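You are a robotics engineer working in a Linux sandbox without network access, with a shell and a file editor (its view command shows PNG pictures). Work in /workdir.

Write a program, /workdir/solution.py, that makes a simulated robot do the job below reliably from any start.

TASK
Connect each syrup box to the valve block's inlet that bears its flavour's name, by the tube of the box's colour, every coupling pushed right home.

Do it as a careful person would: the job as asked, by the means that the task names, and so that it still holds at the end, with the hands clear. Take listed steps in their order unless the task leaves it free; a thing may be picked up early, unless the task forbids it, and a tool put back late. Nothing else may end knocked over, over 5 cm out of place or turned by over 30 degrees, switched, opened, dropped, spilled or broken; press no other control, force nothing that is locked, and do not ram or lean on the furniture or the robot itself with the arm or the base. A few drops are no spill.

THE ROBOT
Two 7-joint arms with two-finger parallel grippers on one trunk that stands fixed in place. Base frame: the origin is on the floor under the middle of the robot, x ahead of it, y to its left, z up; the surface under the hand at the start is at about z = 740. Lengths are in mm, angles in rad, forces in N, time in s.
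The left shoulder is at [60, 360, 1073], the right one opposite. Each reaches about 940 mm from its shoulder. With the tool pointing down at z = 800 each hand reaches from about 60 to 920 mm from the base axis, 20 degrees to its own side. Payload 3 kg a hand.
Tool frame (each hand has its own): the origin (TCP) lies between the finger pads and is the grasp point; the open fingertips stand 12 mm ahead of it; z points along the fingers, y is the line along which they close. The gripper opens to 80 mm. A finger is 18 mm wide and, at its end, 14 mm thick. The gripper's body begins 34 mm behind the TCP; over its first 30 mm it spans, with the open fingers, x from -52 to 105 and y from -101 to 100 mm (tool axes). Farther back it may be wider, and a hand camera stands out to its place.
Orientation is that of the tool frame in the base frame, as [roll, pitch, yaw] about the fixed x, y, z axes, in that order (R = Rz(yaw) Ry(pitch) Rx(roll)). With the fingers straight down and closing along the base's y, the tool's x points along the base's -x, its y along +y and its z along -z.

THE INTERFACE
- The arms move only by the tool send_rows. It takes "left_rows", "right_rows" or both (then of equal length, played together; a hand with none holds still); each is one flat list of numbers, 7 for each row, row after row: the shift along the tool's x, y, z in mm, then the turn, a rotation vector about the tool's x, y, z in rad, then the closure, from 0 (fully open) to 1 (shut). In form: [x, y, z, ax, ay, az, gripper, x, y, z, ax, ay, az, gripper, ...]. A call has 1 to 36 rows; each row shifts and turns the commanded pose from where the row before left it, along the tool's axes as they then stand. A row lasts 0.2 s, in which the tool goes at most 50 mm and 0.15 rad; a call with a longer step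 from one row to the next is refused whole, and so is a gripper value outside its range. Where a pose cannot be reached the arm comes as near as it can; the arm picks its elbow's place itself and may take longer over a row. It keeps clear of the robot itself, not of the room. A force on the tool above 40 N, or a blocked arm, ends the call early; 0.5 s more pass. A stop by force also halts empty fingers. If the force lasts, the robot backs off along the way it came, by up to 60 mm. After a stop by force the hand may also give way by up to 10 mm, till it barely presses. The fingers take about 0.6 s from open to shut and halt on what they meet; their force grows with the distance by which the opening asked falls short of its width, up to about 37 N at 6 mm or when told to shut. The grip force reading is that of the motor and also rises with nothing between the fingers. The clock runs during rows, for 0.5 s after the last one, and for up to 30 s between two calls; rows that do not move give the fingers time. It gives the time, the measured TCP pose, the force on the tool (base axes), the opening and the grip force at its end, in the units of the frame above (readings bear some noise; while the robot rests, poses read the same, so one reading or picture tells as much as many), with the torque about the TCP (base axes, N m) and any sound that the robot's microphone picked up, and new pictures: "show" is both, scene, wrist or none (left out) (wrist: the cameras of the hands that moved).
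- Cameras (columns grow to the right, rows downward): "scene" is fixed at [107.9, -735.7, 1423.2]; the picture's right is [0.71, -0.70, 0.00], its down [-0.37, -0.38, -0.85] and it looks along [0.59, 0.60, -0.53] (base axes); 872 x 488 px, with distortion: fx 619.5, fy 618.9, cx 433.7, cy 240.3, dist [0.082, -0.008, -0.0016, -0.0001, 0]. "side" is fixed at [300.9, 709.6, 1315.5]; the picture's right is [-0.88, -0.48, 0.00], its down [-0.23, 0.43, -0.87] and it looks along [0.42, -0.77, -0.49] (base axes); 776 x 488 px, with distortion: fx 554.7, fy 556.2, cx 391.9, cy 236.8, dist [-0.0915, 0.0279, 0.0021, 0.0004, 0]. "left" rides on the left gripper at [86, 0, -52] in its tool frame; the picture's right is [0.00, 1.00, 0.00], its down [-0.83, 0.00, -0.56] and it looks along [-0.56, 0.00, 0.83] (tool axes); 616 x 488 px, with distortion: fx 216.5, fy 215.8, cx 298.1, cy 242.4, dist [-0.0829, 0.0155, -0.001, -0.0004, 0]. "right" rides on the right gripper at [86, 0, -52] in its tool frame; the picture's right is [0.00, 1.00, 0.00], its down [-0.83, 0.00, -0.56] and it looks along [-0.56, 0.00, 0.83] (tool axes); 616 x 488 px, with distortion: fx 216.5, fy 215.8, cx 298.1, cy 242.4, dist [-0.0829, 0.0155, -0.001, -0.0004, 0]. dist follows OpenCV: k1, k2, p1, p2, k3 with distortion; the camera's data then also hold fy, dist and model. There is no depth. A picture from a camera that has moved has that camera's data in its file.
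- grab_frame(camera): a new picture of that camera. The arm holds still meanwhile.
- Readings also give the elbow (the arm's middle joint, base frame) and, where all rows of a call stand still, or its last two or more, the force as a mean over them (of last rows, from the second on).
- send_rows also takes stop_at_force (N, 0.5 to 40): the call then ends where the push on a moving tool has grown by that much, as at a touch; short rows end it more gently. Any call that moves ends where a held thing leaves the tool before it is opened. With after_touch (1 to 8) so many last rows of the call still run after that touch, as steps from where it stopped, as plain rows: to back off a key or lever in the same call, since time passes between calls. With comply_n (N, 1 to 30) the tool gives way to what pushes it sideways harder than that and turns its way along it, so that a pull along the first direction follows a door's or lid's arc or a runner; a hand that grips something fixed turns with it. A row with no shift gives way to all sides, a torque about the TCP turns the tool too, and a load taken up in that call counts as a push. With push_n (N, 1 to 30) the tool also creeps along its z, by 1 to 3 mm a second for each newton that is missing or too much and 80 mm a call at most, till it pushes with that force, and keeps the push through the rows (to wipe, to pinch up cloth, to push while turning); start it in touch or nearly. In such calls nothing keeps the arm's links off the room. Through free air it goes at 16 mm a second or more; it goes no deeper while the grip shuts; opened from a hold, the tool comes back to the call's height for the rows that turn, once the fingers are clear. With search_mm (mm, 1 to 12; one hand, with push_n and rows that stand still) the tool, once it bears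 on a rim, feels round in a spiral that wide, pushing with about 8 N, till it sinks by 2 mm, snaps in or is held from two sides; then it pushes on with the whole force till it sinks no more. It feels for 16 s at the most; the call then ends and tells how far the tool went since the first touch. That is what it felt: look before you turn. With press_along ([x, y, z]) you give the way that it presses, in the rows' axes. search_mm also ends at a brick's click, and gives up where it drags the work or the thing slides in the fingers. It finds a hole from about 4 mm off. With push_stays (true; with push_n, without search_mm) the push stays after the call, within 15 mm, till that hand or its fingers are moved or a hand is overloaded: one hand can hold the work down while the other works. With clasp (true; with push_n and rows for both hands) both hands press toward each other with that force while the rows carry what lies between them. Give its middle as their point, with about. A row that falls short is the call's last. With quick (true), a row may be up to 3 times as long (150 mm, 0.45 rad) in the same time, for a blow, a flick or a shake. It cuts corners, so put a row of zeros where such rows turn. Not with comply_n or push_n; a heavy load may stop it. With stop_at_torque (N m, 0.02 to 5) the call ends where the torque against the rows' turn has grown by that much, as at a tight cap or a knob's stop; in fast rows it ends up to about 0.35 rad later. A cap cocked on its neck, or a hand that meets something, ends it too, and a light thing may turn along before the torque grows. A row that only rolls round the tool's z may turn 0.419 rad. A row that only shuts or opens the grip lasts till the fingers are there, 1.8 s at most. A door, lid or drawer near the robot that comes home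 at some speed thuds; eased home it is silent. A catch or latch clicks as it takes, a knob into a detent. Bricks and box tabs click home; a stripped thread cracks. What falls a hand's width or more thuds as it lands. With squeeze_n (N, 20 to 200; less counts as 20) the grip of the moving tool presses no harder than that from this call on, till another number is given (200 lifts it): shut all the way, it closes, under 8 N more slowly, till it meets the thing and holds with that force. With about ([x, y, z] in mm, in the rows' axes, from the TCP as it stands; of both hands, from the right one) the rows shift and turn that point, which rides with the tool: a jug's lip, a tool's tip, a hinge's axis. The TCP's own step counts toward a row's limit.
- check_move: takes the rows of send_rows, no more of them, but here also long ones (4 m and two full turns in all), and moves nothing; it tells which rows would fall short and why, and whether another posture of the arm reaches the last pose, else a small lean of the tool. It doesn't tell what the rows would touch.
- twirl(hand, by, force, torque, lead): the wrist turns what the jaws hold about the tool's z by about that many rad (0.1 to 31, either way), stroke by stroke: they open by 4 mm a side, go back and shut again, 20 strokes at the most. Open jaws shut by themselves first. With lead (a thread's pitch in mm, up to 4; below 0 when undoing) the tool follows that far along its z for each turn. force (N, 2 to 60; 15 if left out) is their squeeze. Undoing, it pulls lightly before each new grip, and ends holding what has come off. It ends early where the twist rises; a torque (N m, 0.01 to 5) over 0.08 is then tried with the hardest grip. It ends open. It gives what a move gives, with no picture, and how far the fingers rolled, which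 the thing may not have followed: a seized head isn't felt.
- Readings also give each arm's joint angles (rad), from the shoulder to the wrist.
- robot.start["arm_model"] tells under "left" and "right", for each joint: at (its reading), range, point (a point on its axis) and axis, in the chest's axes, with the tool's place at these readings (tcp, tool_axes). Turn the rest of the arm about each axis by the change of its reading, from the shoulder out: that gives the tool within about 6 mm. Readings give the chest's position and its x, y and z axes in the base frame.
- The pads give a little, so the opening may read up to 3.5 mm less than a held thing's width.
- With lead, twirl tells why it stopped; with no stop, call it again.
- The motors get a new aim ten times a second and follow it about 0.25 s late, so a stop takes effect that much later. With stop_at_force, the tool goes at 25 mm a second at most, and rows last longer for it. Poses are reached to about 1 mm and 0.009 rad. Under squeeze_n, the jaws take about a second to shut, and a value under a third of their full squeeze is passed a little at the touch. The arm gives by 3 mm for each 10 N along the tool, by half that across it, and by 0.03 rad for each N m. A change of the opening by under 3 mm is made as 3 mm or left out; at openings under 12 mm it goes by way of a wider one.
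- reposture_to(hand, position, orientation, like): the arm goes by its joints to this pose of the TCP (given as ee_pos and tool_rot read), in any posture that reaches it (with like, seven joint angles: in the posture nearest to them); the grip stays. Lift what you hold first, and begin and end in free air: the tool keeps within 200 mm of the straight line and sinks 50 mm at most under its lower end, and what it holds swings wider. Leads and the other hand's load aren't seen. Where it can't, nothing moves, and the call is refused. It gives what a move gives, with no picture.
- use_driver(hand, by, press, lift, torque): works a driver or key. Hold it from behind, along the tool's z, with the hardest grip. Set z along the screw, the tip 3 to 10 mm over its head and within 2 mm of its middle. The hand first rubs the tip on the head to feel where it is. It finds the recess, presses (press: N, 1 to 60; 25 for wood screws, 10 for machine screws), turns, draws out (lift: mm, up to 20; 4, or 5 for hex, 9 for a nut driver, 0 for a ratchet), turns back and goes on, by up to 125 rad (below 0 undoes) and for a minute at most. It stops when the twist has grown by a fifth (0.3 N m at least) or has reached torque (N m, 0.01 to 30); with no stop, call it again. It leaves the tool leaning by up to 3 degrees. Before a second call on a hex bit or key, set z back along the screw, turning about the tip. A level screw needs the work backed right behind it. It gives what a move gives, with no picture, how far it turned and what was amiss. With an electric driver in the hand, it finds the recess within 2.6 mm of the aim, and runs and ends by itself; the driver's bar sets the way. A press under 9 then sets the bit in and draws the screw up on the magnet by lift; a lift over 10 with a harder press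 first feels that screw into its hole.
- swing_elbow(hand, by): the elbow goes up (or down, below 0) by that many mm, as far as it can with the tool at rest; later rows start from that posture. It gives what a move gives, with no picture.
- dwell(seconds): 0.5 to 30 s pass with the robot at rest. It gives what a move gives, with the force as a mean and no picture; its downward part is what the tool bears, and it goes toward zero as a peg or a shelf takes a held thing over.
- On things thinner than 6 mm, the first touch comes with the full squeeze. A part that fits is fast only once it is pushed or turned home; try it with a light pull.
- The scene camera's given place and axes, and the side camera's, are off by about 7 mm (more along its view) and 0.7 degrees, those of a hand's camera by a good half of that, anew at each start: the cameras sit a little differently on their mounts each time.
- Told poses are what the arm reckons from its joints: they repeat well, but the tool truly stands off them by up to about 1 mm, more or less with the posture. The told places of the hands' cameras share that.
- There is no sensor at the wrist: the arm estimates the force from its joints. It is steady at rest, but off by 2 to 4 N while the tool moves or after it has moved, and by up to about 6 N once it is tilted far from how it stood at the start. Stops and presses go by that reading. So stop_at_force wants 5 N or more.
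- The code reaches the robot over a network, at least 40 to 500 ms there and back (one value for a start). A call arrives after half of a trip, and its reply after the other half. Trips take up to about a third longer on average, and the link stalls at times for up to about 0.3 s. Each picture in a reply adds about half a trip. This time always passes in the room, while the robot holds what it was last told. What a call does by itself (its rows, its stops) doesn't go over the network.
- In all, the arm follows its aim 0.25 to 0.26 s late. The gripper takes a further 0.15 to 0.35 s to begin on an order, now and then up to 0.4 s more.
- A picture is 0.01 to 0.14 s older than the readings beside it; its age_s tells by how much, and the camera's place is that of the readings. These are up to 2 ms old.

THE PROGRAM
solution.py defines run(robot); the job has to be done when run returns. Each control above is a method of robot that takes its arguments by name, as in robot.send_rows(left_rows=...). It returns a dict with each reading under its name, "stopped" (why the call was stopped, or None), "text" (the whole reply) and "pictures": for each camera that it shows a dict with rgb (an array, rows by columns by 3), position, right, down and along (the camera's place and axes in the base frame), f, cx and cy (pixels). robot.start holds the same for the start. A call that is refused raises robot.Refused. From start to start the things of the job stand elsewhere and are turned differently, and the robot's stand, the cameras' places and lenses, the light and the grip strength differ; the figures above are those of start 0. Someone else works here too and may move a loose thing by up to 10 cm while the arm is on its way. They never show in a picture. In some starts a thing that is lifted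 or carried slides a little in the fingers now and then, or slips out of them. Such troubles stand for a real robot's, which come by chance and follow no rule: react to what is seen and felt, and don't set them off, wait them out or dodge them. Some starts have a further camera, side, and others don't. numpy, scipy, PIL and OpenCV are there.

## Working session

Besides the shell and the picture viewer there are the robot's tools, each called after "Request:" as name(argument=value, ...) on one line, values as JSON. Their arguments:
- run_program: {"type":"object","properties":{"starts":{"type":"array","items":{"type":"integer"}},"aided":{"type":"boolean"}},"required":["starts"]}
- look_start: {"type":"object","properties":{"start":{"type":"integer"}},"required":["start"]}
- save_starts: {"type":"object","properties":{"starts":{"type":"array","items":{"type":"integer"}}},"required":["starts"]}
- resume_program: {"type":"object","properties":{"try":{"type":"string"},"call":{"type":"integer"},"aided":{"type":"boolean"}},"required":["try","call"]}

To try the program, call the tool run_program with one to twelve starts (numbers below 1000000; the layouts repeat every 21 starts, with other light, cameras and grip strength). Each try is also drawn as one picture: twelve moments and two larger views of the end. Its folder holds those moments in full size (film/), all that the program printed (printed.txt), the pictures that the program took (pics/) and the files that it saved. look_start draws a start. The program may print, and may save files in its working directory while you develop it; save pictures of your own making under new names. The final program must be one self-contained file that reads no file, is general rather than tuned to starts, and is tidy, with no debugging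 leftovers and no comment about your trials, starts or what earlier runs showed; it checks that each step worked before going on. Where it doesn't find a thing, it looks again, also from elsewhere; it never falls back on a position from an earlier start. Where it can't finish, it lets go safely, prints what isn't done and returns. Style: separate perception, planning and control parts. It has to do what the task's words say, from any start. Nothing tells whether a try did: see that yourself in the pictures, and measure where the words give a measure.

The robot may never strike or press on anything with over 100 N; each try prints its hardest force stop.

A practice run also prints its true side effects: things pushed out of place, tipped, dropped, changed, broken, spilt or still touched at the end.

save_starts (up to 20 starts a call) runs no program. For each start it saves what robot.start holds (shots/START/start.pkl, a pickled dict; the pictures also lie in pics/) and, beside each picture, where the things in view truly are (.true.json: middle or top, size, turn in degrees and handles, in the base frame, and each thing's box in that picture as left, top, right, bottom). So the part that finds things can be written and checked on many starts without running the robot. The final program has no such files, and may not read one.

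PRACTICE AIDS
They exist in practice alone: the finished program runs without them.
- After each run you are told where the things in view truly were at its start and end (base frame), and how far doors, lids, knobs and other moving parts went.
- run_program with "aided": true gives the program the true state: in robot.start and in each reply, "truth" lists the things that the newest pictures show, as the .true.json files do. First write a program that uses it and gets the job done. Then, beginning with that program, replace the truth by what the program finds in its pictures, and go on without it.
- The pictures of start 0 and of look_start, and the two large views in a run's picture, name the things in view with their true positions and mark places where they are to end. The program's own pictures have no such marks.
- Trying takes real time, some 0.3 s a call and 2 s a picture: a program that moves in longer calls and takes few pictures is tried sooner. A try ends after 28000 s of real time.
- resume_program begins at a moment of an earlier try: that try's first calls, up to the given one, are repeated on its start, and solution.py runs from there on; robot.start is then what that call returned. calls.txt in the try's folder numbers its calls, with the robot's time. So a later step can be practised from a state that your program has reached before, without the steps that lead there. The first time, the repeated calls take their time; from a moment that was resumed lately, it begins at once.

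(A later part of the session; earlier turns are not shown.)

```bash
cd /workdir; cat src/d_labels.py src/e_tubes.py
```

```text
# ---------------------------------------------------------------------------------------------
# Perception: colours, names and the table's edges
# ---------------------------------------------------------------------------------------------

def chroma(rgb):
    """Colour without brightness, as a complex number whose angle is the hue."""
    red, green, blue = np.moveaxis(np.log(rgb + 12.0), -1, 0)
    return (red - green) / np.sqrt(2) + 1j * (red + green - 2 * blue) / np.sqrt(6)


def box_colour(views, port):
    """The colour of the ring round a box's port, against the box's white."""
    nearest = sorted((view for view, _ in sightings(views, port)), key=lambda view: view.distance(port.centre))
    ring, white = np.mean([chroma(np.median(view.sample(port.centre + circle([15.3, 22.0], 24, port.heading)), axis=0))
                           for view in nearest[:3]], axis=0)
    return ring - white


def name_image(view, port):
    """The name over a port, cut to its ink and brought to one size, and its width over its height."""
    half, low, high = (46.0, 83.5, 115.5) if port.on_box else (20.5, 19.0, 41.0)
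    grid = face_grid(port.centre, port.heading, np.linspace(-half, half, 200), np.linspace(low, high, 80))
    if not view.sees(grid).all():
        return None
    ink = view.sample(grid, grey(view.rgb))
    ink = np.abs(ink - np.median(np.r_[ink[:3], ink[-3:]]))
    ink = np.clip(ink / np.percentile(ink, 92), 0, 1)
    rows = np.flatnonzero(ink.mean(1) > 0.55 * np.percentile(ink.mean(1), 75))
    columns = np.flatnonzero(ink[rows[0]:rows[-1] + 1].max(0) > 0.6)
    if len(columns) < 40:
        return None
    word = cv2.resize(ink[rows[0]:rows[-1] + 1, columns[0]:columns[-1] + 1], (96, 32), interpolation=cv2.INTER_AREA)
    shape = (np.ptp(columns) * 2 * half / 200) / (np.ptp(rows) * (high - low) / 80)
    return cv2.GaussianBlur(word, (0, 0), 1.8 if port.on_box else 0.8), shape


def match_names(views, boxes, inlets):
    """For each box the inlet with its name, and by how much that beats the next best pairing."""
    def images(port):
        nearest = sorted(facing_views(views, port, 0.7), key=lambda view: view.distance(port.centre))
        return [image for image in (name_image(view, port) for view in nearest) if image is not None][:4]

    def likeness(on_box, on_inlet):
        overlap = cv2.matchTemplate(on_box[0], on_inlet[0][2:-2, 3:-3], cv2.TM_CCOEFF_NORMED).max()
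        return overlap - 0.5 * abs(np.log(on_box[1] / on_inlet[1]))

    inlet_images = [images(inlet) for inlet in inlets]
    table = np.array([[max((likeness(a, b) for a in box_images for b in candidates), default=0.0)
                       for candidates in inlet_images] for box_images in map(images, boxes)])
    rows, columns = linear_sum_assignment(table, maximize=True)
    rivals = []
    for row, column in zip(rows, columns):
        barred = table.copy()
        barred[row, column] = -10
        rivals.append(barred[linear_sum_assignment(barred, maximize=True)].sum())
    return [inlets[column] for column in columns], table[rows, columns].sum() - max(rivals)


def find_edge(views, start, outward, span, sweep):
    """How far from start the table ends: the first long straight step in colour that the views agree on."""
    steps = np.arange(*span, 2.0)
    grid = start + steps[:, None, None] * outward + np.linspace(*sweep, 40)[:, None] * np.cross(UP, outward)
    strengths = []
    for view in views:
        shades = ndimage.median_filter(np.log(view.sample(grid) + 12.0), (15, 1, 1))
        jump = np.linalg.norm(np.median(np.roll(shades, 3, 0) - np.roll(shades, -3, 0), axis=1), axis=-1)
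        usable = ndimage.minimum_filter1d(view.sees(grid).mean(1) > 0.7, 7, mode="constant")
        strengths.append(np.where(usable, jump, np.nan))
    strength = np.array([np.median(column[~np.isnan(column)]) if (~np.isnan(column)).sum() > 1 else 0.0
                         for column in np.transpose(strengths)])
    if strength.max() < 0.12:
        return None
    first = np.argmax(strength > max(0.12, 0.45 * strength.max()))
    return float(steps[first + strength[first:first + 6].argmax()])

# ---------------------------------------------------------------------------------------------
# Perception: tubes and couplings
# ---------------------------------------------------------------------------------------------

PLAN_STEP = 1.5


@dataclass(eq=False)
class Coupling:
    colour: int                 # the index of the box whose colour it has
    centre: np.ndarray          # the middle of its body
    heading: float              # the way its nose points
    pitch: float = 0.0
    misfit: float = 0.0

    @property
    def axis(self):
        return np.cos(self.pitch) * level(self.heading) + np.sin(self.pitch) * UP

    def at(self, ahead):
        """Points on the axis, so far ahead of the body's middle."""
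        return self.centre + np.multiply.outer(ahead, self.axis)


def median_colour(colour, window):
    real, imaginary = (cv2.medianBlur(np.clip(part * 100 + 128.5, 0, 255).astype(np.uint8), int(window) | 1)
                       for part in (colour.real, colour.imag))
    return real / 100 - 1.28 + 1j * (imaginary / 100 - 1.28)


def tint(view, palette, table_z):
    """Gives the view a channel for each colour: how fully a pixel has it, against its surroundings."""
    colour = chroma(cv2.GaussianBlur(view.rgb, (0, 0), 0.7))
    scale = view.focal[0] / max(view.pose()[0][2] - table_z, 110.0)
    ground = median_colour(colour, 120 * scale)
    ground = median_colour(np.where(np.abs(colour - ground) > 0.3, ground, colour), 45 * scale)
    share = (colour - ground)[..., None] / palette
    off_hue = np.abs(np.angle(share))
    own = (off_hue == off_hue.min(-1, keepdims=True)) & (off_hue < 0.7)
    view.tints = []
    for amount in np.moveaxis((share.real * own).astype(np.float32), -1, 0):
        peak = np.maximum(cv2.dilate(amount, np.ones((7, 7))), 0.75)
        filled = cv2.morphologyEx(amount, cv2.MORPH_CLOSE, cv2.getStructuringElement(cv2.MORPH_ELLIPSE, (7, 7)))
        view.tints.append(np.clip((filled / peak - 0.22) / 0.52, 0, 1))
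    return view


def occupied(views, points, colours, strict):
    """Which points hold a tube of one of the colours, by all views that see them.

    Unless strict, a view that shows another tube there counts as blocked, not as a denial.
    """
    seen = np.array([view.sees(points) for view in views])
    tints = np.array([[view.sample(points, channel) > 0.4 for channel in view.tints] for view in views])
    shown = tints[:, colours] & seen[:, None]
    denied = ~(tints[:, colours] if strict else tints.any(1, keepdims=True)) & seen[:, None]
    return (shown.any(0) & ~denied.any(0)).any(0) & (seen.sum(0) > 1)


def tube_spots(views, colour, grid):
    """Short pieces of a tube that lie low over a level grid of points, each with its middle and heading."""
    points = grid[:, :, None] + np.arange(-12.0, 33.0, 3.0)[:, None] * UP
    seen = np.array([view.sees(points) for view in views])
    shown = np.array([view.sample(points, view.tints[colour]) for view in views])
    weight = np.where(seen, shown, 1.0).min(0) ** 2 * (seen.sum(0) > 2)
    points, weight = points[weight > 0.2], weight[weight > 0.2]
    spots = []
    for seed in points[np.argsort(-weight)][::5]:
        if all(np.linalg.norm((seed - spot.centre)[:2]) > 12 for spot in spots):
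            near = weight * (np.linalg.norm((points - seed)[:, :2], axis=1) < 13)
            middle = near @ points / near.sum()
            spread, axes = np.linalg.eigh((near * (points - middle)[:, :2].T) @ (points - middle)[:, :2] / near.sum())
            middle[2] = max(middle[2], grid[0, 0, 2])
            spots.append(Coupling(colour, middle, heading_of(axes[:, 1]), misfit=float(spread[0] / (spread[1] + 1e-9) + (near.sum() < 40))))
    return [spot for spot in spots if spot.misfit < 0.2 and spot.centre[2] < grid[0, 0, 2] + 21]


def coupling_answer(plan, heading):
    """How much each place of a colour's plan view looks like a coupling with that heading."""
    x, y = np.meshgrid(*[np.arange(-39.0, 40.0, PLAN_STEP)] * 2, indexing="ij")
    ahead, left = x * np.cos(heading) + y * np.sin(heading), y * np.cos(heading) - x * np.sin(heading)

    def mean(back, front, low, high):
        zone = (ahead > back) & (ahead < front) & (left > low) & (left < high)
        return cv2.filter2D(plan, -1, (zone / zone.sum()).astype(np.float32), borderType=cv2.BORDER_CONSTANT)

    body = np.minimum(mean(-13, 13, 4.0, 7.5), mean(-13, 13, -7.5, -4.0))
    flanks = mean(-22, 22, 12, 16) + mean(-22, 22, -16, -12)
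    return 0.85 * body + 0.15 * mean(-38, -17, -2.5, 2.5) - 0.4 * flanks - 0.35 * mean(22, 38, -4, 4)


def spot_couplings(views, colour, grid, clear):
    """Rough couplings of a colour on a level grid of points, the likeliest first."""
    seen = np.array([view.sees(grid) for view in views])
    values = np.array([view.sample(grid, view.tints[colour]) for view in views])
    plan = ((values * seen).sum(0) / np.maximum(seen.sum(0), 2) * clear).astype(np.float32)
    headings = rad(np.arange(-180, 180, 15))
    answers = np.array([coupling_answer(plan, heading) for heading in headings])
    best = answers.max(0)
    peaks = np.argwhere((best == ndimage.maximum_filter(best, 25)) & (best > 0.45))
    peaks = sorted(peaks, key=lambda peak: -best[tuple(peak)])[:4]
    return [Coupling(colour, grid[i, j], headings[answers[:, i, j].argmax()]) for i, j in peaks]


COLOURED_PARTS = ((-BODY / 2, BODY / 2, BODY_RADIUS), (-BODY / 2 - RELIEF, 0.0, RELIEF_RADIUS),
                  (-BODY / 2 - RELIEF - 25, 0.0, TUBE_RADIUS))


def outline_distance(view, coupling, pixels, parts=COLOURED_PARTS):
    """How far pixels lie outside round parts (back, front, radius) of a coupling in a view."""
    axis, side = coupling.axis, across(coupling.heading)
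    angles = np.arange(16) * np.pi / 8
    spokes = np.cos(angles)[:, None] * side + np.sin(angles)[:, None] * np.cross(axis, side)
    ends = view.project(coupling.at(np.array([-10.0, 10.0])))
    turns = heading_of(ends[1] - ends[0]) + angles
    normals = np.array([np.cos(turns), np.sin(turns)])
    along, nearest = pixels @ normals, np.inf
    for back, front, radius in parts:
        rims = coupling.at(np.array([back, front]))[:, None] + radius * spokes
        nearest = np.minimum(nearest, (along - (view.project(rims).reshape(-1, 2) @ normals).max(0)).max(1))
    return nearest


def coupling_patch(view, coupling):
    """The pixels round a coupling that nothing else covers, and how fully they have its colour."""
    scale = view.focal[0] / ((coupling.centre - view.pose()[0]) @ view.pose()[1][:, 2])
    middle, reach, stride = view.project(coupling.at(-4.0)), int(45 * scale), max(int(scale / 1.2), 1)
    height, width = view.rgb.shape[:2]
    u, v = np.meshgrid(*[np.arange(max(int(m) - reach, 0), min(int(m) + reach, size), stride)
                         for m, size in zip(middle, (width, height))])
    pixels = np.column_stack([u.ravel(), v.ravel()])
    pixels = pixels[outline_distance(view, coupling, pixels, COLOURED_PARTS[:2]) < 3 + 3 * scale]
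    if (view.pose()[0] - coupling.at(BODY / 2)) @ coupling.axis > 0.25 * view.distance(coupling.centre):
        front = ((BODY / 2, BODY / 2 + NOSE, BODY_RADIUS + 1),)
        pixels = pixels[outline_distance(view, coupling, pixels, front) > -1.5 * scale]
    tints = np.array([channel[pixels[:, 1], pixels[:, 0]] for channel in view.tints])
    free = np.delete(tints, coupling.colour, 0).max(0) < 0.3
    return pixels[free].astype(float), tints[coupling.colour][free]


def fit_coupling(views, guess):
    """The pose in which a coupling's outline fits all views; None if there is none."""
    coupling = guess
    for _ in range(3):
        corners = coupling.at(np.array([-26.0, 0.0, 20.0]))[:, None] + np.outer([-10, 10], across(coupling.heading))
        patches = [(view, *coupling_patch(view, coupling)) for view in views if view.sees(corners).all()]
        patches = [patch for patch in patches if len(patch[1]) > 100]
        if len(patches) < 2:
            return None

        def misses(x):
            trial = Coupling(guess.colour, x[:3], x[3], x[4])
            parts = [0.5 - 0.5 * np.tanh((outline_distance(view, trial, pixels) - x[5]) / 1.3) - values
                     for view, pixels, values in patches]
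            return np.concatenate(parts + [[x[4] / 0.1, x[5] / 1.0]])

        start = np.array([*coupling.centre, coupling.heading, coupling.pitch, 0.0])
        fit = least_squares(misses, start, x_scale=[1, 1, 1, 0.05, 0.05, 0.5], max_nfev=12, xtol=1e-5, ftol=1e-4)
        moved = np.linalg.norm(fit.x[:3] - coupling.centre)
        coupling = Coupling(guess.colour, fit.x[:3], wrap(fit.x[3]), fit.x[4], float(np.sqrt(np.mean(fit.fun ** 2))))
        if moved < 1.0:
            break
    return coupling
```

```bash
cd /workdir; cat src/f_scene.py src/g_grasps.py
```

```text
# ---------------------------------------------------------------------------------------------
# Planning: what is known of the work place, and the room that the hand needs in it
# ---------------------------------------------------------------------------------------------

def block_of_points(xs, ys, zs, step=14.0):
    axes = [np.linspace(*span, int(np.ptp(span) / step) + 2) for span in (xs, ys, zs)]
    return np.stack(np.meshgrid(*axes), -1).reshape(-1, 3)


HAND = np.concatenate([block_of_points((-9, 9), (-28, 28), (-34, 12)),          # fingers
                       block_of_points((-33, 33), (-102, 102), (-110, -34)),    # body
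                       block_of_points((-52, -33), (-40, 40), (-110, -46)),     # plug on its far side
                       block_of_points((33, 108), (-40, 40), (-100, -46)),      # camera
                       block_of_points((-52, 52), (-52, 52), (-290, -110), 30)])


@dataclass(eq=False)
class Tube:
    colour: int
    box: Port
    inlet: Port
    ends: list = field(default_factory=list)    # where its loose couplings were seen or left

    @property
    def side(self):
        """1 where its box is to the left of its inlet, -1 where to the right."""
        return 1 if self.box.centre[1] > self.inlet.centre[1] else -1

    @property
    def open_ports(self):
        return [port for port in (self.box, self.inlet) if not port.plugged]

    @property
    def outer_end(self):
        return max(self.ends, key=lambda end: self.side * end.centre[1])

    def note(self, old, new):
        self.ends = [new if end is old else end for end in self.ends]
        return new


@dataclass
class Scene:
    boxes: list
    inlets: list
    table_z: float
    edges: tuple = None         # the table's front x, left y and right y
    palette: np.ndarray = None
    tubes: list = None

    @property
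    def middle(self):
        return np.mean([inlet.centre for inlet in self.inlets], axis=0)

    @property
    def face_x(self):
        return min(port.centre[0] for port in self.boxes + self.inlets)

    def brink(self, side):
        """How far out along the row the table reaches on a side."""
        return side * self.edges[side]

    def solids(self):
        """Boxes, block and plugged couplings as (front middle, heading, depth, width, bottom, top)."""
        span = np.linalg.norm(self.inlets[0].centre - self.inlets[-1].centre)
        solids = [(box.centre, box.heading, BOX_DEPTH, BOX_WIDTH, -PORT_HEIGHT, BOX_HEIGHT - PORT_HEIGHT)
                  for box in self.boxes]
        solids.append((self.middle, self.inlets[0].heading, BLOCK_DEPTH, span + 2 * BLOCK_MARGIN,
                       -PORT_HEIGHT, BLOCK_HEIGHT - PORT_HEIGHT))
        return solids + [(port.centre - 44 * port.way_in, port.heading, 44.0, 26.0, -PORT_HEIGHT, 12.0)
                         for port in self.boxes + self.inlets if port.plugged]

    def clearance(self, points):
        """How far each point is from the nearest solid; below 0 inside one."""
        nearest = np.inf
        for front, heading, depth, width, bottom, top in self.solids():
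            local = (points - front) @ np.column_stack([level(heading), across(heading), UP])
            outside = np.abs(local - [depth / 2, 0, (bottom + top) / 2]) - [depth / 2, width / 2, (top - bottom) / 2]
            nearest = np.minimum(nearest, np.linalg.norm(np.maximum(outside, 0), axis=-1)
                                 + np.minimum(outside.max(-1), 0))
        return nearest

    def room(self, pose):
        """How far the hand is from the nearest solid in a pose."""
        return float(self.clearance(pose[0] + HAND @ pose[1].T).min())

    def inside_edges(self, points):
        """How far points are from the table's nearest edge."""
        front, left, right = self.edges
        return np.minimum(points[..., 0] - front, np.minimum(left - points[..., 1], points[..., 1] - right))

    def plan_grid(self, y_range, height, step=PLAN_STEP):
        xs, ys = np.arange(self.edges[0] - 90, self.face_x + 60, step), np.arange(*y_range, step)
        return np.stack([*np.meshgrid(xs, ys, indexing="ij"), np.full((len(xs), len(ys)), self.table_z + height)], -1)


def between(start, goal, step=40.0, turn=0.12):
    """Poses on the straight way from one pose to another, without the first."""
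    spin = Rotation.from_matrix(start[1].T @ goal[1]).as_rotvec()
    count = int(max(1, np.ceil(np.linalg.norm(goal[0] - start[0]) / step), np.ceil(np.linalg.norm(spin) / turn)))
    return [(start[0] + share * (goal[0] - start[0]), start[1] @ Rotation.from_rotvec(share * spin).as_matrix())
            for share in np.arange(1, count + 1) / count]


def raised(pose, height):
    """The pose, straight above itself at no less than a height."""
    return np.array([*pose[0][:2], max(pose[0][2], height)]), pose[1]


def shifted(pose, shift):
    return pose[0] + shift, pose[1]


def route(scene, start, goal, height=95.0):
    """Way points from one pose to another: over the tubes, clear of the solids, turning by way of heading 0."""
    first, last = (raised(pose, scene.table_z + height) for pose in (start, goal))
    headings = [heading_of(pose[1][:, 1]) - np.pi / 2 for pose in (start, goal)]
    least = min(8.0, scene.room(start) - 1, scene.room(goal) - 1)
    for back in (np.inf, -70.0, -120.0, -170.0, -220.0):
        near, far = ((np.array([min(pose[0][0], scene.face_x + back), *pose[0][1:]]), pose[1]) for pose in (first, last))
        halfway = [((near[0] + far[0]) / 2, tool_axes(np.mean(wrap(np.array(headings))), rad(15)))]
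        way = [first, near] + halfway * bool(np.ptp(wrap(np.array(headings))) > 2.6) + [far, last, goal]
        if all(scene.room(pose) > least for a, b in zip([start] + way, way) for pose in between(a, b, 25.0)):
            break
    return way


def backed_off(scene, pose):
    """The pose, drawn back from the row as far as the hand needs room."""
    while scene.room(pose) < 15:
        pose = shifted(pose, -10 * level(0.0))
    return pose


def look_pose(eye, target):
    """The tool's pose that has its camera at eye, looking toward the row with target in the picture."""
    tilt = np.clip(np.arctan2(target[0] - eye[0], eye[2] - target[2]) - rad(31), rad(-10), rad(35))
    axes = tool_axes(0.0, tilt)
    return np.asarray(eye, float) - axes @ CAMERA_PLACE, axes


def first_looks(side):
    """Poses over the height of the boxes from which to find the row."""
    return [(np.array([670.0, side * y, ROUGH_TABLE_Z + 235]), tool_axes(0.0, rad(28))) for y in (340, 100)]


def survey_looks(ports, side):
    """Poses for one hand that face its half of the row, varied enough to calibrate its camera."""
    middle = np.median([port.centre for port in ports if not port.on_box] or [ports[0].centre], axis=0)
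    outer = max(side * (port.centre[1] - middle[1]) for port in ports)
    x, z = min(port.centre[0] for port in ports), middle[2]
    looks = ((35, 0, 95, 20, 80), (15, 40, 125, 100, 100), (-10, 0, 95, 60, 180), (30, 0, 105, outer / 2, 130),
             (0, 75, 165, outer - 130, 70), (-10, 0, 95, outer - 60, 180), (30, -30, 110, outer - 40, 100),
             (30, 0, 100, outer + 15, 140))
    return [(np.array([x - back, side * max(side * middle[1] + out, -20), z + up]), tool_axes(side * rad(turn), rad(tilt)))
            for tilt, turn, back, out, up in looks]


def close_looks(scene, point):
    """Three poses that see a point on the table from places in a triangle."""
    x = min(point[0] - 20, scene.face_x - 150)
    eyes = ((x, point[1] + 65, 195), (x - 95, point[1], 165), (x, point[1] - 65, 195))
    return [look_pose(np.array(eye) + scene.table_z * UP, point) for eye in eyes]


def box_looks(point):
    """Poses that face a box's front from well away."""
    return [(point + [-back, aside, up], tool_axes(0.0, rad(30)))
            for back, aside, up in ((190, -60, 170), (150, -20, 110), (190, 20, 110), (150, 60, 170))]


def read_scene(views, port_z, mounts):
    """The scene that the views show; None unless every box has its inlet beyond doubt."""
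    ports = find_ports(views, port_z)
    for _ in range(2):
        if len(ports) < 4:
            return None
        calibrate(views, ports, mounts)
        ports = settle_ports(views, ports)
        boxes, inlets = ([port for port in ports if port.on_box == kind] for kind in (True, False))
        if len(boxes) != len(inlets) or len(inlets) < 2:
            return None
        line_up(inlets)
        for box in boxes:
            box.heading = face_heading(views, box)
    error = calibrate(views, ports, mounts)
    scene = Scene(boxes, inlets, np.mean([port.centre[2] for port in ports]) - PORT_HEIGHT)
    partners, margin = match_names(views, boxes, inlets)
    foot = scene.middle - PORT_HEIGHT * UP
    reaches = [find_edge(views, foot, -level(0.0), (120, 450), (-300, 300)),
               find_edge(views, foot, across(0.0), (boxes[0].centre[1] - foot[1] + 60, 900), (30, 200)),
               find_edge(views, foot, -across(0.0), (foot[1] - boxes[-1].centre[1] + 60, 900), (-200, -30))]
    if error > 0.2 or margin < 0.15 or None in reaches:
        return None
    scene.edges = foot[0] - reaches[0], foot[1] + reaches[1], foot[1] - reaches[2]
    scene.palette = np.array([box_colour(views, box) for box in boxes])
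    scene.tubes = [Tube(colour, box, inlet) for colour, (box, inlet) in enumerate(zip(boxes, partners))]
    return scene


def has_moved(views, port):
    return not any(np.linalg.norm(at_height(*pair, port.centre) - port.centre) < 3 for pair in sightings(views, port))


def place_box(scene, views, tube):
    """Finds a tube's box again by the colour of its port. Tells whether the views show it."""
    for port in settle_ports(views, find_ports(views, tube.box.centre[2])):
        if port.on_box and np.abs(np.angle(box_colour(views, port) / scene.palette)).argmin() == tube.colour:
            for _ in range(2):
                port.centre = triangulate(sightings(views, port), port.centre)[0]
                port.heading = face_heading(views, port)
            tube.box.centre, tube.box.heading = port.centre, port.heading
            return True
    return False


def loose_couplings(scene, views, colour, y_range):
    """The couplings of a colour that are not plugged in, the best fitting first."""
    found = []
    for height in (8.0, 30.0, -20.0, -55.0):
        grid = scene.plan_grid(y_range, height)
        shaped = [view for view in views if view.pose()[0][2] > scene.table_z + 110]
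        for guess in spot_couplings(shaped, colour, grid, scene.clearance(grid + (8.0 - height) * UP) > 0):
            nearest = sorted((view for view in shaped if view.sees(guess.centre)), key=lambda view: view.distance(guess.centre))
            coupling = fit_coupling(nearest[:4], guess)
            if (coupling and coupling.misfit < 0.21
                    and all(np.linalg.norm(coupling.centre - port.centre) > 30 for port in scene.boxes + scene.inlets)
                    and all(np.linalg.norm(coupling.centre - other.centre) > 14 for other in found)):
                found.append(rested(scene, coupling))
        if found:
            break
    return sorted(found, key=lambda coupling: coupling.misfit)


def shows_coupling(views, port, colour):
    """Whether a coupling of that colour stands out of a port."""
    points = port.centre - np.outer(np.arange(12.0, 30.0, 2.0), port.way_in)
    nearest = sorted((view for view in views if view.sees(points).all()), key=lambda view: view.distance(port.centre))
    return occupied(nearest[:4], points, [colour], strict=False).mean() > 0.4


def rested(scene, coupling):
    """A coupling found about at the table's height lies flat on it."""
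    if coupling.centre[2] < scene.table_z + 10.0 and scene.inside_edges(coupling.centre) > 0:
        coupling.centre[2], coupling.pitch = scene.table_z + 8.0, 0.0
    return coupling

# ---------------------------------------------------------------------------------------------
# Planning: how to get at a coupling
# ---------------------------------------------------------------------------------------------

PLUG_TILT = rad(27.5)
GRIP_BACK, GRIP_OVER = 12.0, 8.5    # the TCP behind the middle of the held body, and over its axis


@dataclass(frozen=True)
class Grip:
    opening: float
    widths: tuple       # between which the opening lies with the right thing held
    squeeze: float
    press: float        # how much deeper than planned the fingers try to go


BY_SIDES = Grip(25.0, (13.0, 17.0), 200.0, 0.0)
BY_ENDS = Grip(42.0, (26.0, 39.0), 20.0, 2.0)
BY_TUBE = Grip(17.0, (1.5, 14.0), 20.0, 1.0)


@dataclass
class Stretch:
    """Where along the row a loose coupling should lie, measured outward on one side."""
    side: int
    least: float        # from here outward it may stay
    near: float         # between near and far it is laid when it has to be moved
    far: float

    def holds(self, coupling):
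        return self.side * coupling.centre[1] > self.least


@dataclass
class Sight:
    """A coupling from close by, with what lies round it."""
    coupling: Coupling
    views: list
    others: list

    def crowded(self, scene, points, strict=False):
        colours = [colour for colour in range(len(scene.palette)) if colour != self.coupling.colour]
        return occupied(self.views, points, colours, strict)

    def overhung(self, scene, points):
        """Whether a tube that is plugged in passes over points on the table."""
        colours = [tube.colour for tube in scene.tubes if len(tube.open_ports) < 2 and tube.colour != self.coupling.colour]
        column = points + np.arange(0.0, 56.0, 4.0)[:, None, None] * UP
        return bool(colours) and occupied(self.views, column, colours, strict=True).sum() > 5

    def gap_to_couplings(self, points):
        """How far points are, seen from above, from the sides of the other couplings."""
        axes = np.array([other.at(np.arange(-19.0, 30.0, 6.0)) for other in self.others]).reshape(-1, 3)
        return np.linalg.norm(points[..., None, :2] - axes[:, :2], axis=-1).min(-1, initial=1e3) - BODY_RADIUS


def plug_grasp(coupling):
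    """The grasp by the body's sides from which a coupling can be pushed home."""
    axes = tool_axes(coupling.heading, PLUG_TILT + coupling.pitch)
    return coupling.at(-GRIP_BACK) + GRIP_OVER * np.cross(coupling.axis, across(coupling.heading)), axes


def end_grasp(coupling, turn, tilt=0.0, reach=0.0):
    """A grasp by the body's two end faces, the fingertips lying over the nose and the relief.

    It needs no room beside the coupling. The hand's heading is the coupling's plus turn, about a
    right angle. With reach, the middle of the fingertips stays that far short of the coupling.
    """
    axes = Rotation.from_rotvec(-coupling.pitch * across(coupling.heading)).as_matrix()
    axes = axes @ tool_axes(coupling.heading + turn, tilt)
    return coupling.centre + axes @ np.array([reach, 0.0, -17.0]), axes


def end_grasps(scene, coupling):
    """The end grasps that have room, as (turn, tilt, reach), the plainest first."""
    rated = []
    for square, skew, (tilt, reach) in product((-90, 90), (0, -7, 7, -14, 14, -21, 21),
                                               ((0, 0), (10, 0), (20, 0), (26, 3), (30, 5), (33, 7))):
        grasp = rad(square + skew), rad(tilt), float(reach)
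        heading = abs(wrap(coupling.heading + grasp[0]))
        if (heading < rad(115) and reach + BODY / 2 * abs(np.sin(rad(skew))) < 9
                and scene.room(end_grasp(coupling, *grasp)) > (2.0 if reach else 5.0)):
            rated.append((2.5 * abs(skew) + tilt + 3 * reach + 12 * heading, grasp))
    return [grasp for _, grasp in sorted(rated)]


def footprint(coupling, ahead, aside, height=0.0, step=2.5):
    """Points round a coupling: a span along it, a span to its left, a height over its axis."""
    local = block_of_points(ahead, aside, (height, height), step)[::2]
    return coupling.centre + local @ np.array([level(coupling.heading), across(coupling.heading), UP])


def under_fingers(coupling, height=0.0):
    reach = BY_SIDES.opening / 2 + 15
    return np.concatenate([footprint(coupling, (-24, 8), aside, height) for aside in ((-reach, -9), (9, reach))])


def under_camera(coupling, height=0.0):
    return footprint(coupling, (-135, -90), (-32, 32), height, 4.0)


def pinned(scene, sight):
    """Whether a coupling lies under a plugged tube, so that to lift it would be to pull at that tube."""
    return sight.overhung(scene, footprint(sight.coupling, (-38, 38), (-10, 10)))


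def hindrance(scene, sight, fussy):
    """What keeps the hand from grasping a coupling to plug it; None if nothing does."""
    coupling = sight.coupling
    if coupling.pitch > rad(3):
        return "its nose points up"
    if scene.room(plug_grasp(coupling)) < 3:
        return "it is too near the row"
    if (sight.crowded(scene, under_fingers(coupling, -4.5)).sum() > 3
            or any(sight.crowded(scene, under_fingers(coupling, height), strict=True).sum() > 5 for height in (6, 14, 24))
            or sight.gap_to_couplings(under_fingers(coupling)).min() < 0 or pinned(scene, sight)):
        return "there is no room for the fingers"
    if fussy and any(sight.crowded(scene, under_camera(coupling, height), strict=True).sum() > 5 for height in (20, 28, 36)):
        return "there is no room for the camera"
    return None


def free_places(scene, sight, stretch, tried):
    """Where in a stretch to lay a coupling so that it can be grasped to plug, the best first.

    With each place comes whether tubes next to it have to be pushed aside.
    """
    start, side = sight.coupling, stretch.side
    nose = side if side * np.sin(start.heading) > -0.5 else -side
    middle = side * np.clip(side * start.centre[1], stretch.near, stretch.far)
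    grid = scene.plan_grid((middle - 300, middle + 300), TUBE_RADIUS, 3.0)
    aloft = np.any([sight.crowded(scene, grid + height * UP, strict=True) for height in range(18, 54, 6)], axis=0)
    to_tubes, to_loops = (3.0 * ndimage.distance_transform_edt(~taken) if taken.any() else np.full(taken.shape, 1e3)
                          for taken in (sight.crowded(scene, grid), aloft))
    to_couplings = sight.gap_to_couplings(grid)

    def gap(distances, points):
        index = np.clip(np.rint((points[:, :2] - grid[0, 0, :2]) / 3).astype(int), 0, np.array(distances.shape) - 1)
        return distances[index[:, 0], index[:, 1]].min()

    rated = []
    for centre in grid[::2, ::5].reshape(-1, 3) + (8.0 - TUBE_RADIUS) * UP:
        shift, inside = centre - start.centre, scene.inside_edges(centre)
        if inside < 50 or centre[0] > scene.face_x - 112 or not stretch.near < side * centre[1] < stretch.far:
            continue
        slant = np.clip(shift[0] / 700, -0.15, 0.15)
        place = Coupling(start.colour, centre, nose * (np.pi / 2 - slant))
        body, fingers = footprint(place, (-22, 28), (-8, 8), step=4), footprint(place, (-26, 14), (-28, 28), step=4)
        camera, spare = under_camera(place), gap(to_tubes, fingers)
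        cost = (0.5 * abs(shift[0]) + max(0.6 * nose * shift[1], -1.2 * nose * shift[1]) + 1.5 * max(85 - inside, 0)
                + 2 * max(12 - spare, 0) + (spare < 6) * (15 + 6 * max(80 - inside, 0)) + 25 * max(7 - gap(to_tubes, body), 0)
                + 1.5 * max(6 - gap(to_couplings, fingers), 0) + 15 * (gap(to_couplings, camera) < 0)
                + 100 * (gap(to_loops, fingers) < 6) + 100 * (gap(to_loops, camera) < 6)
                + 80 * sum(np.linalg.norm(centre - earlier) < 35 for earlier in tried))
        rated.append((cost, len(rated), place, spare < 6))
    return ((place, tight) for _, _, place, tight in sorted(rated) if scene.room(plug_grasp(place)) > 9)


def resting_pose(scene, y, nose, height=8.0):
    """The pose for laying down a coupling held to be plugged, with its tube straight along the row."""
    y = np.clip(y, scene.edges[-1] + 70, scene.edges[1] - 70)
    place = Coupling(0, np.array([scene.face_x - 120, y, scene.table_z + height]), nose * np.pi / 2)
    return backed_off(scene, plug_grasp(place))


def tube_grasp(spot, turn, tilt):
    """A grasp across the tube at a spot on it, with the fingertips just past its underside."""
    axes = tool_axes(spot.heading + turn, tilt)
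    return spot.centre - 2.5 * UP - axes @ np.array([9.0 * np.sign(tilt), 0.0, 12.0]), axes


def tube_grasps(scene, sight, avoid):
    """Ways to take a coupling's tube, as (spot, turn, tilt), the nearest to the coupling first."""
    coupling, rated = sight.coupling, []
    grid = scene.plan_grid(coupling.centre[1] + np.array([-240, 240]), TUBE_RADIUS)
    for spot in tube_spots(sight.views, coupling.colour, grid):
        away = np.linalg.norm(coupling.centre - spot.centre)
        if (away < 42 or scene.inside_edges(spot.centre) < 5
                or sight.overhung(scene, footprint(spot, (-18, 18), (-23, 23), step=4))):
            continue
        if (coupling.centre - spot.centre) @ spot.axis < 0:
            spot.heading = wrap(spot.heading + np.pi)
        beside = np.concatenate([footprint(spot, (-10, 10), aside) for aside in ((-23, -5), (5, 23))])
        for turn, tilt in product((0.0, np.pi), rad([0, 14, 26])):
            heading = abs(wrap(spot.heading + turn))
            if heading < rad(125) and scene.room(tube_grasp(spot, turn, tilt)) > 4:
                cost = (away + 15 * heading + 40 * tilt + 60 * (sight.crowded(scene, beside, strict=True).sum() > 2)
                        + 150 * (sight.gap_to_couplings(beside).min() < 0)
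                        + 150 * sum(np.linalg.norm(spot.centre - earlier) < 25 for earlier in avoid))
                rated.append((cost, len(rated), spot, turn, tilt))
    return [grasp[2:] for grasp in sorted(rated)]


def free_run(scene, sight, spot):
    """How far fingers that hold a tube at a spot can push it ahead before they meet a plugged tube."""
    for ahead in range(20, 130, 10):
        if sight.overhung(scene, footprint(spot, (ahead, ahead + 10), (-20, 20))):
            break
    return ahead - 15.0


def plug_axes(port, roll):
    """The tool's axes for plugging a port, rolled about the coupling's own axis."""
    return Rotation.from_rotvec(roll * port.way_in).as_matrix() @ tool_axes(port.heading, PLUG_TILT)
```

```bash
cd /workdir; cat src/h_arm.py src/i_eyes.py
```

```text
# ---------------------------------------------------------------------------------------------
# Control: one arm
# ---------------------------------------------------------------------------------------------

class Mishap(Exception):
    """A step did not work; the job looks again and goes on from what it finds."""


class Arm:
    def __init__(self, robot, hand, mounts):
        self.robot, self.hand, self.mounts = robot, hand, mounts
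        self.side, self.reply, self.closure = SIDE[hand], robot.start, 1.0
        self.grip = None            # the kind of grip with which the fingers hold something
        self.tip = None             # the held coupling's tip in the tool frame
        self.way_down = None        # the pose in which what is held can be let go

    def reading(self, name):
        return np.asarray(self.reply[f"{self.hand}_{name}"], float)

    @property
    def pose(self):
        return self.reading("ee_pos"), Rotation.from_euler("xyz", self.reading("tool_rot")).as_matrix()

    @property
    def force(self):
        return self.reading("ft_force")

    @property
    def width(self):
        return float(self.reading("gripper_width"))

    def rows(self, way, step, turn):
        rows, here = [], self.pose
        for goal in way:
            if np.linalg.norm(goal[0] - here[0]) < 0.01 and np.allclose(goal[1], here[1], atol=1e-4):
                continue
            for pose in between(here, goal, step, turn):
                rows.append([*here[1].T @ (pose[0] - here[0]),
                             *Rotation.from_matrix(here[1].T @ pose[1]).as_rotvec(), self.closure])
                here = pose
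        return rows

    def send(self, rows, show="none", **options):
        """Plays rows, in as many calls as they need. Gives why they were stopped, or None."""
        for first in range(0, len(rows), 36):
            flat = [float(value) for row in rows[first:first + 36] for value in row]
            self.reply = self.robot.send_rows(**{f"{self.hand}_rows": flat}, **options,
                                              show=show if first + 36 >= len(rows) else "none")
            if self.reply["stopped"]:
                break
        return self.reply["stopped"]

    def still(self, count):
        return [[0.0] * 6 + [self.closure]] * count

    def move(self, way, step=40.0, turn=0.12, rest=0, **options):
        return self.send(self.rows(way, step, turn) + self.still(rest) or self.still(1), **options)

    def travel(self, way, step=40.0, turn=0.12, **options):
        """A move through free air, which has to end where it should with what it holds."""
        stopped = self.move(way, step, turn, **options)
        self.check_hold()
        if stopped:
            raise Mishap(f"the {self.hand} arm was stopped: {stopped}")
        if np.linalg.norm(self.pose[0] - way[-1][0]) > 25:
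            raise Mishap(f"the {self.hand} arm fell short")

    def check_hold(self):
        if self.grip and self.width < 0.7 * self.grip.widths[0]:
            self.grip = None
            raise Mishap("the tube slipped out of the fingers")

    def ease(self, goal):
        """A slow move that ends where the hand or what it holds meets something. Tells whether it got there."""
        stopped = self.move([goal], 10.0, 0.05, stop_at_force=10.0)
        self.check_hold()
        return not stopped

    def draw(self, goal):
        """A slow move that drags a tube. Where the tube catches, it eases off and tries from aside."""
        for aside in ([-20, 0, 15], [-20, 0, 25], [45, 0, -10], [-45, 0, 20]):
            back = unit(self.pose[0] - goal[0] + 1e-6)
            if self.ease(goal):
                return
            print("  the tube caught", self.pose[0].round(), self.force)  #D
            self.ease(shifted(self.pose, 25 * back))
            self.ease(shifted(self.pose, aside))
        raise Mishap("the tube is caught on something")

    def settle(self, pose, tolerance=0.4):
        for _ in range(3):
            if np.linalg.norm(self.pose[0] - pose[0]) > tolerance or not np.allclose(self.pose[1], pose[1], atol=0.004):
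                self.travel([pose], rest=1)

    def reaches(self, way):
        rows = self.rows(way, 2000.0, 1.5)
        reply = self.robot.check_move(**{f"{self.hand}_rows": [float(value) for row in rows for value in row]})
        return "short" not in reply["text"]

    def straighten(self):
        """Brings the arm back to a posture like that of the start, with the tool where it is."""
        like = self.robot.start[f"{self.hand}_joint angles"]
        try:
            self.reply = self.robot.reposture_to(hand=self.hand, like=[float(angle) for angle in like],
                                                 position=self.reading("ee_pos").tolist(),
                                                 orientation=self.reading("tool_rot").tolist())
        except self.robot.Refused as refusal:
            print(f"the {self.hand} arm keeps its posture: {refusal}")

    @property
    def twist(self):
        """How far the upper arm is rolled away from the plain posture with the elbow on top."""
        return abs(self.reading("joint angles")[2])

    def set_opening(self, opening, **options):
        self.closure = 1 - opening / 80
        self.send(self.still(1), **options)

    def view(self):
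        picture = self.reply["pictures"].get(self.hand) or self.robot.grab_frame(camera=self.hand)["pictures"][self.hand]
        return View(picture, self.hand, self.mounts, self.width)

    def look(self, way, step=45.0):
        self.travel(way, step, 0.14, rest=1, show="wrist")
        return self.view()

# ---------------------------------------------------------------------------------------------
# Control: moving about and looking
# ---------------------------------------------------------------------------------------------

class Crew:
    """Both arms, and what they have seen. One arm works at a time while the other is parked."""

    def __init__(self, robot):
        self.robot, self.mounts = robot, {hand: np.zeros(6) for hand in SIDE}
        self.arms = {side: Arm(robot, hand, self.mounts) for hand, side in SIDE.items()}
        self.scene = None

    def way_to(self, arm, pose, height=95.0):
        return route(self.scene, arm.pose, pose, height) if self.scene else [raised(arm.pose, pose[0][2]), pose]

    def park(self, arm):
        pose = np.array([500.0, arm.side * 480.0, ROUGH_TABLE_Z + 340]), tool_axes(0.0, 0.0)
        if np.linalg.norm(arm.pose[0] - pose[0]) > 15:
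            arm.travel(self.way_to(arm, pose, 230.0), 48.0, 0.14)
        if arm.twist > 0.45:
            arm.straighten()

    def call_on(self, side):
        self.park(self.arms[-side])
        return self.arms[side]

    def look(self, arm, pose):
        return tint(arm.look(self.way_to(arm, pose)), self.scene.palette, self.scene.table_z)

    def look_on(self, arm, pose):
        return self.look(arm, backed_off(self.scene, pose))

    def survey(self):
        """Finds the boxes, the inlets and which belongs to which, and calibrates the hands' cameras."""
        port_z, views = ROUGH_TABLE_Z + PORT_HEIGHT, []
        for side in (-1, 1):
            arm = self.call_on(side)
            views += [arm.look([pose]) for pose in first_looks(side)]
        for offset in ((0, 0, 0), (-25, 30, 15), (-50, -30, -10)):
            ports = find_ports(views, port_z)
            for side in (1, -1):
                arm = self.call_on(side)
                poses = survey_looks(ports, side) if ports else first_looks(side)
                views += [arm.look([shifted(pose, offset)]) for pose in poses]
            self.scene = read_scene(views, port_z, self.mounts)
            if self.scene:
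                return self.note_ends([tint(view, self.scene.palette, self.scene.table_z) for view in views])
        raise Mishap("the boxes and their inlets were not made out")

    def note_ends(self, views):
        """Notes the loose couplings. One too many means that a port has lost its own."""
        for tube in self.scene.tubes:
            ends = loose_couplings(self.scene, views, tube.colour, self.scene.edges[:0:-1])
            for port in (tube.box, tube.inlet):
                if port.plugged and len(ends) > len(tube.open_ports):
                    port.plugged = shows_coupling(views, port, tube.colour)
            tube.ends = ends[:len(tube.open_ports)]

    def scan(self):
        """Looks the whole table over for loose couplings and for boxes that have been moved."""
        views, x, z = [], self.scene.face_x, self.scene.table_z
        for side in (1, -1):
            arm = self.call_on(side)
            for i, y in enumerate(side * np.linspace(self.scene.brink(side) - 70, -30, 5)):
                views.append(self.look_on(arm, look_pose([x - 190 - 90 * (i % 2), y, z + 210], [x - 150, y, z])))
        self.note_ends(views)
        for tube in self.scene.tubes:
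            if not tube.box.plugged and has_moved(views, tube.box):
                arm = self.call_on(tube.side)
                found = place_box(self.scene, [self.look_on(arm, pose) for pose in box_looks(tube.box.centre)], tube)
                print("   box looked for", tube.colour, found, tube.box)  #D

    def inspect(self, arm, end):
        """A close look at the coupling that was at or near a place; None if there is none."""
        if arm.twist > 0.7:
            self.park(arm)
        for _ in range(2):
            poses = close_looks(self.scene, end.centre)
            poses = poses if arm.pose[0][1] > end.centre[1] else poses[::-1]
            views = [self.look_on(arm, pose) for pose in poses]
            span = end.centre[1] + np.array([-230, 230])
            found = loose_couplings(self.scene, views, end.colour, span)
            if not found:
                return None
            coupling = min(found, key=lambda other: np.linalg.norm(other.centre - end.centre))
            if abs(coupling.centre[1] - end.centre[1]) < 70:
                break
            end = coupling
        grid = self.scene.plan_grid(span, 8.0)
        others = [other for colour in range(len(self.scene.palette))
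                  for other in spot_couplings(views, colour, grid, self.scene.clearance(grid) > 0)
                  if np.linalg.norm(other.centre - coupling.centre) > 12 or colour != coupling.colour]
        return Sight(coupling, views, others)
```

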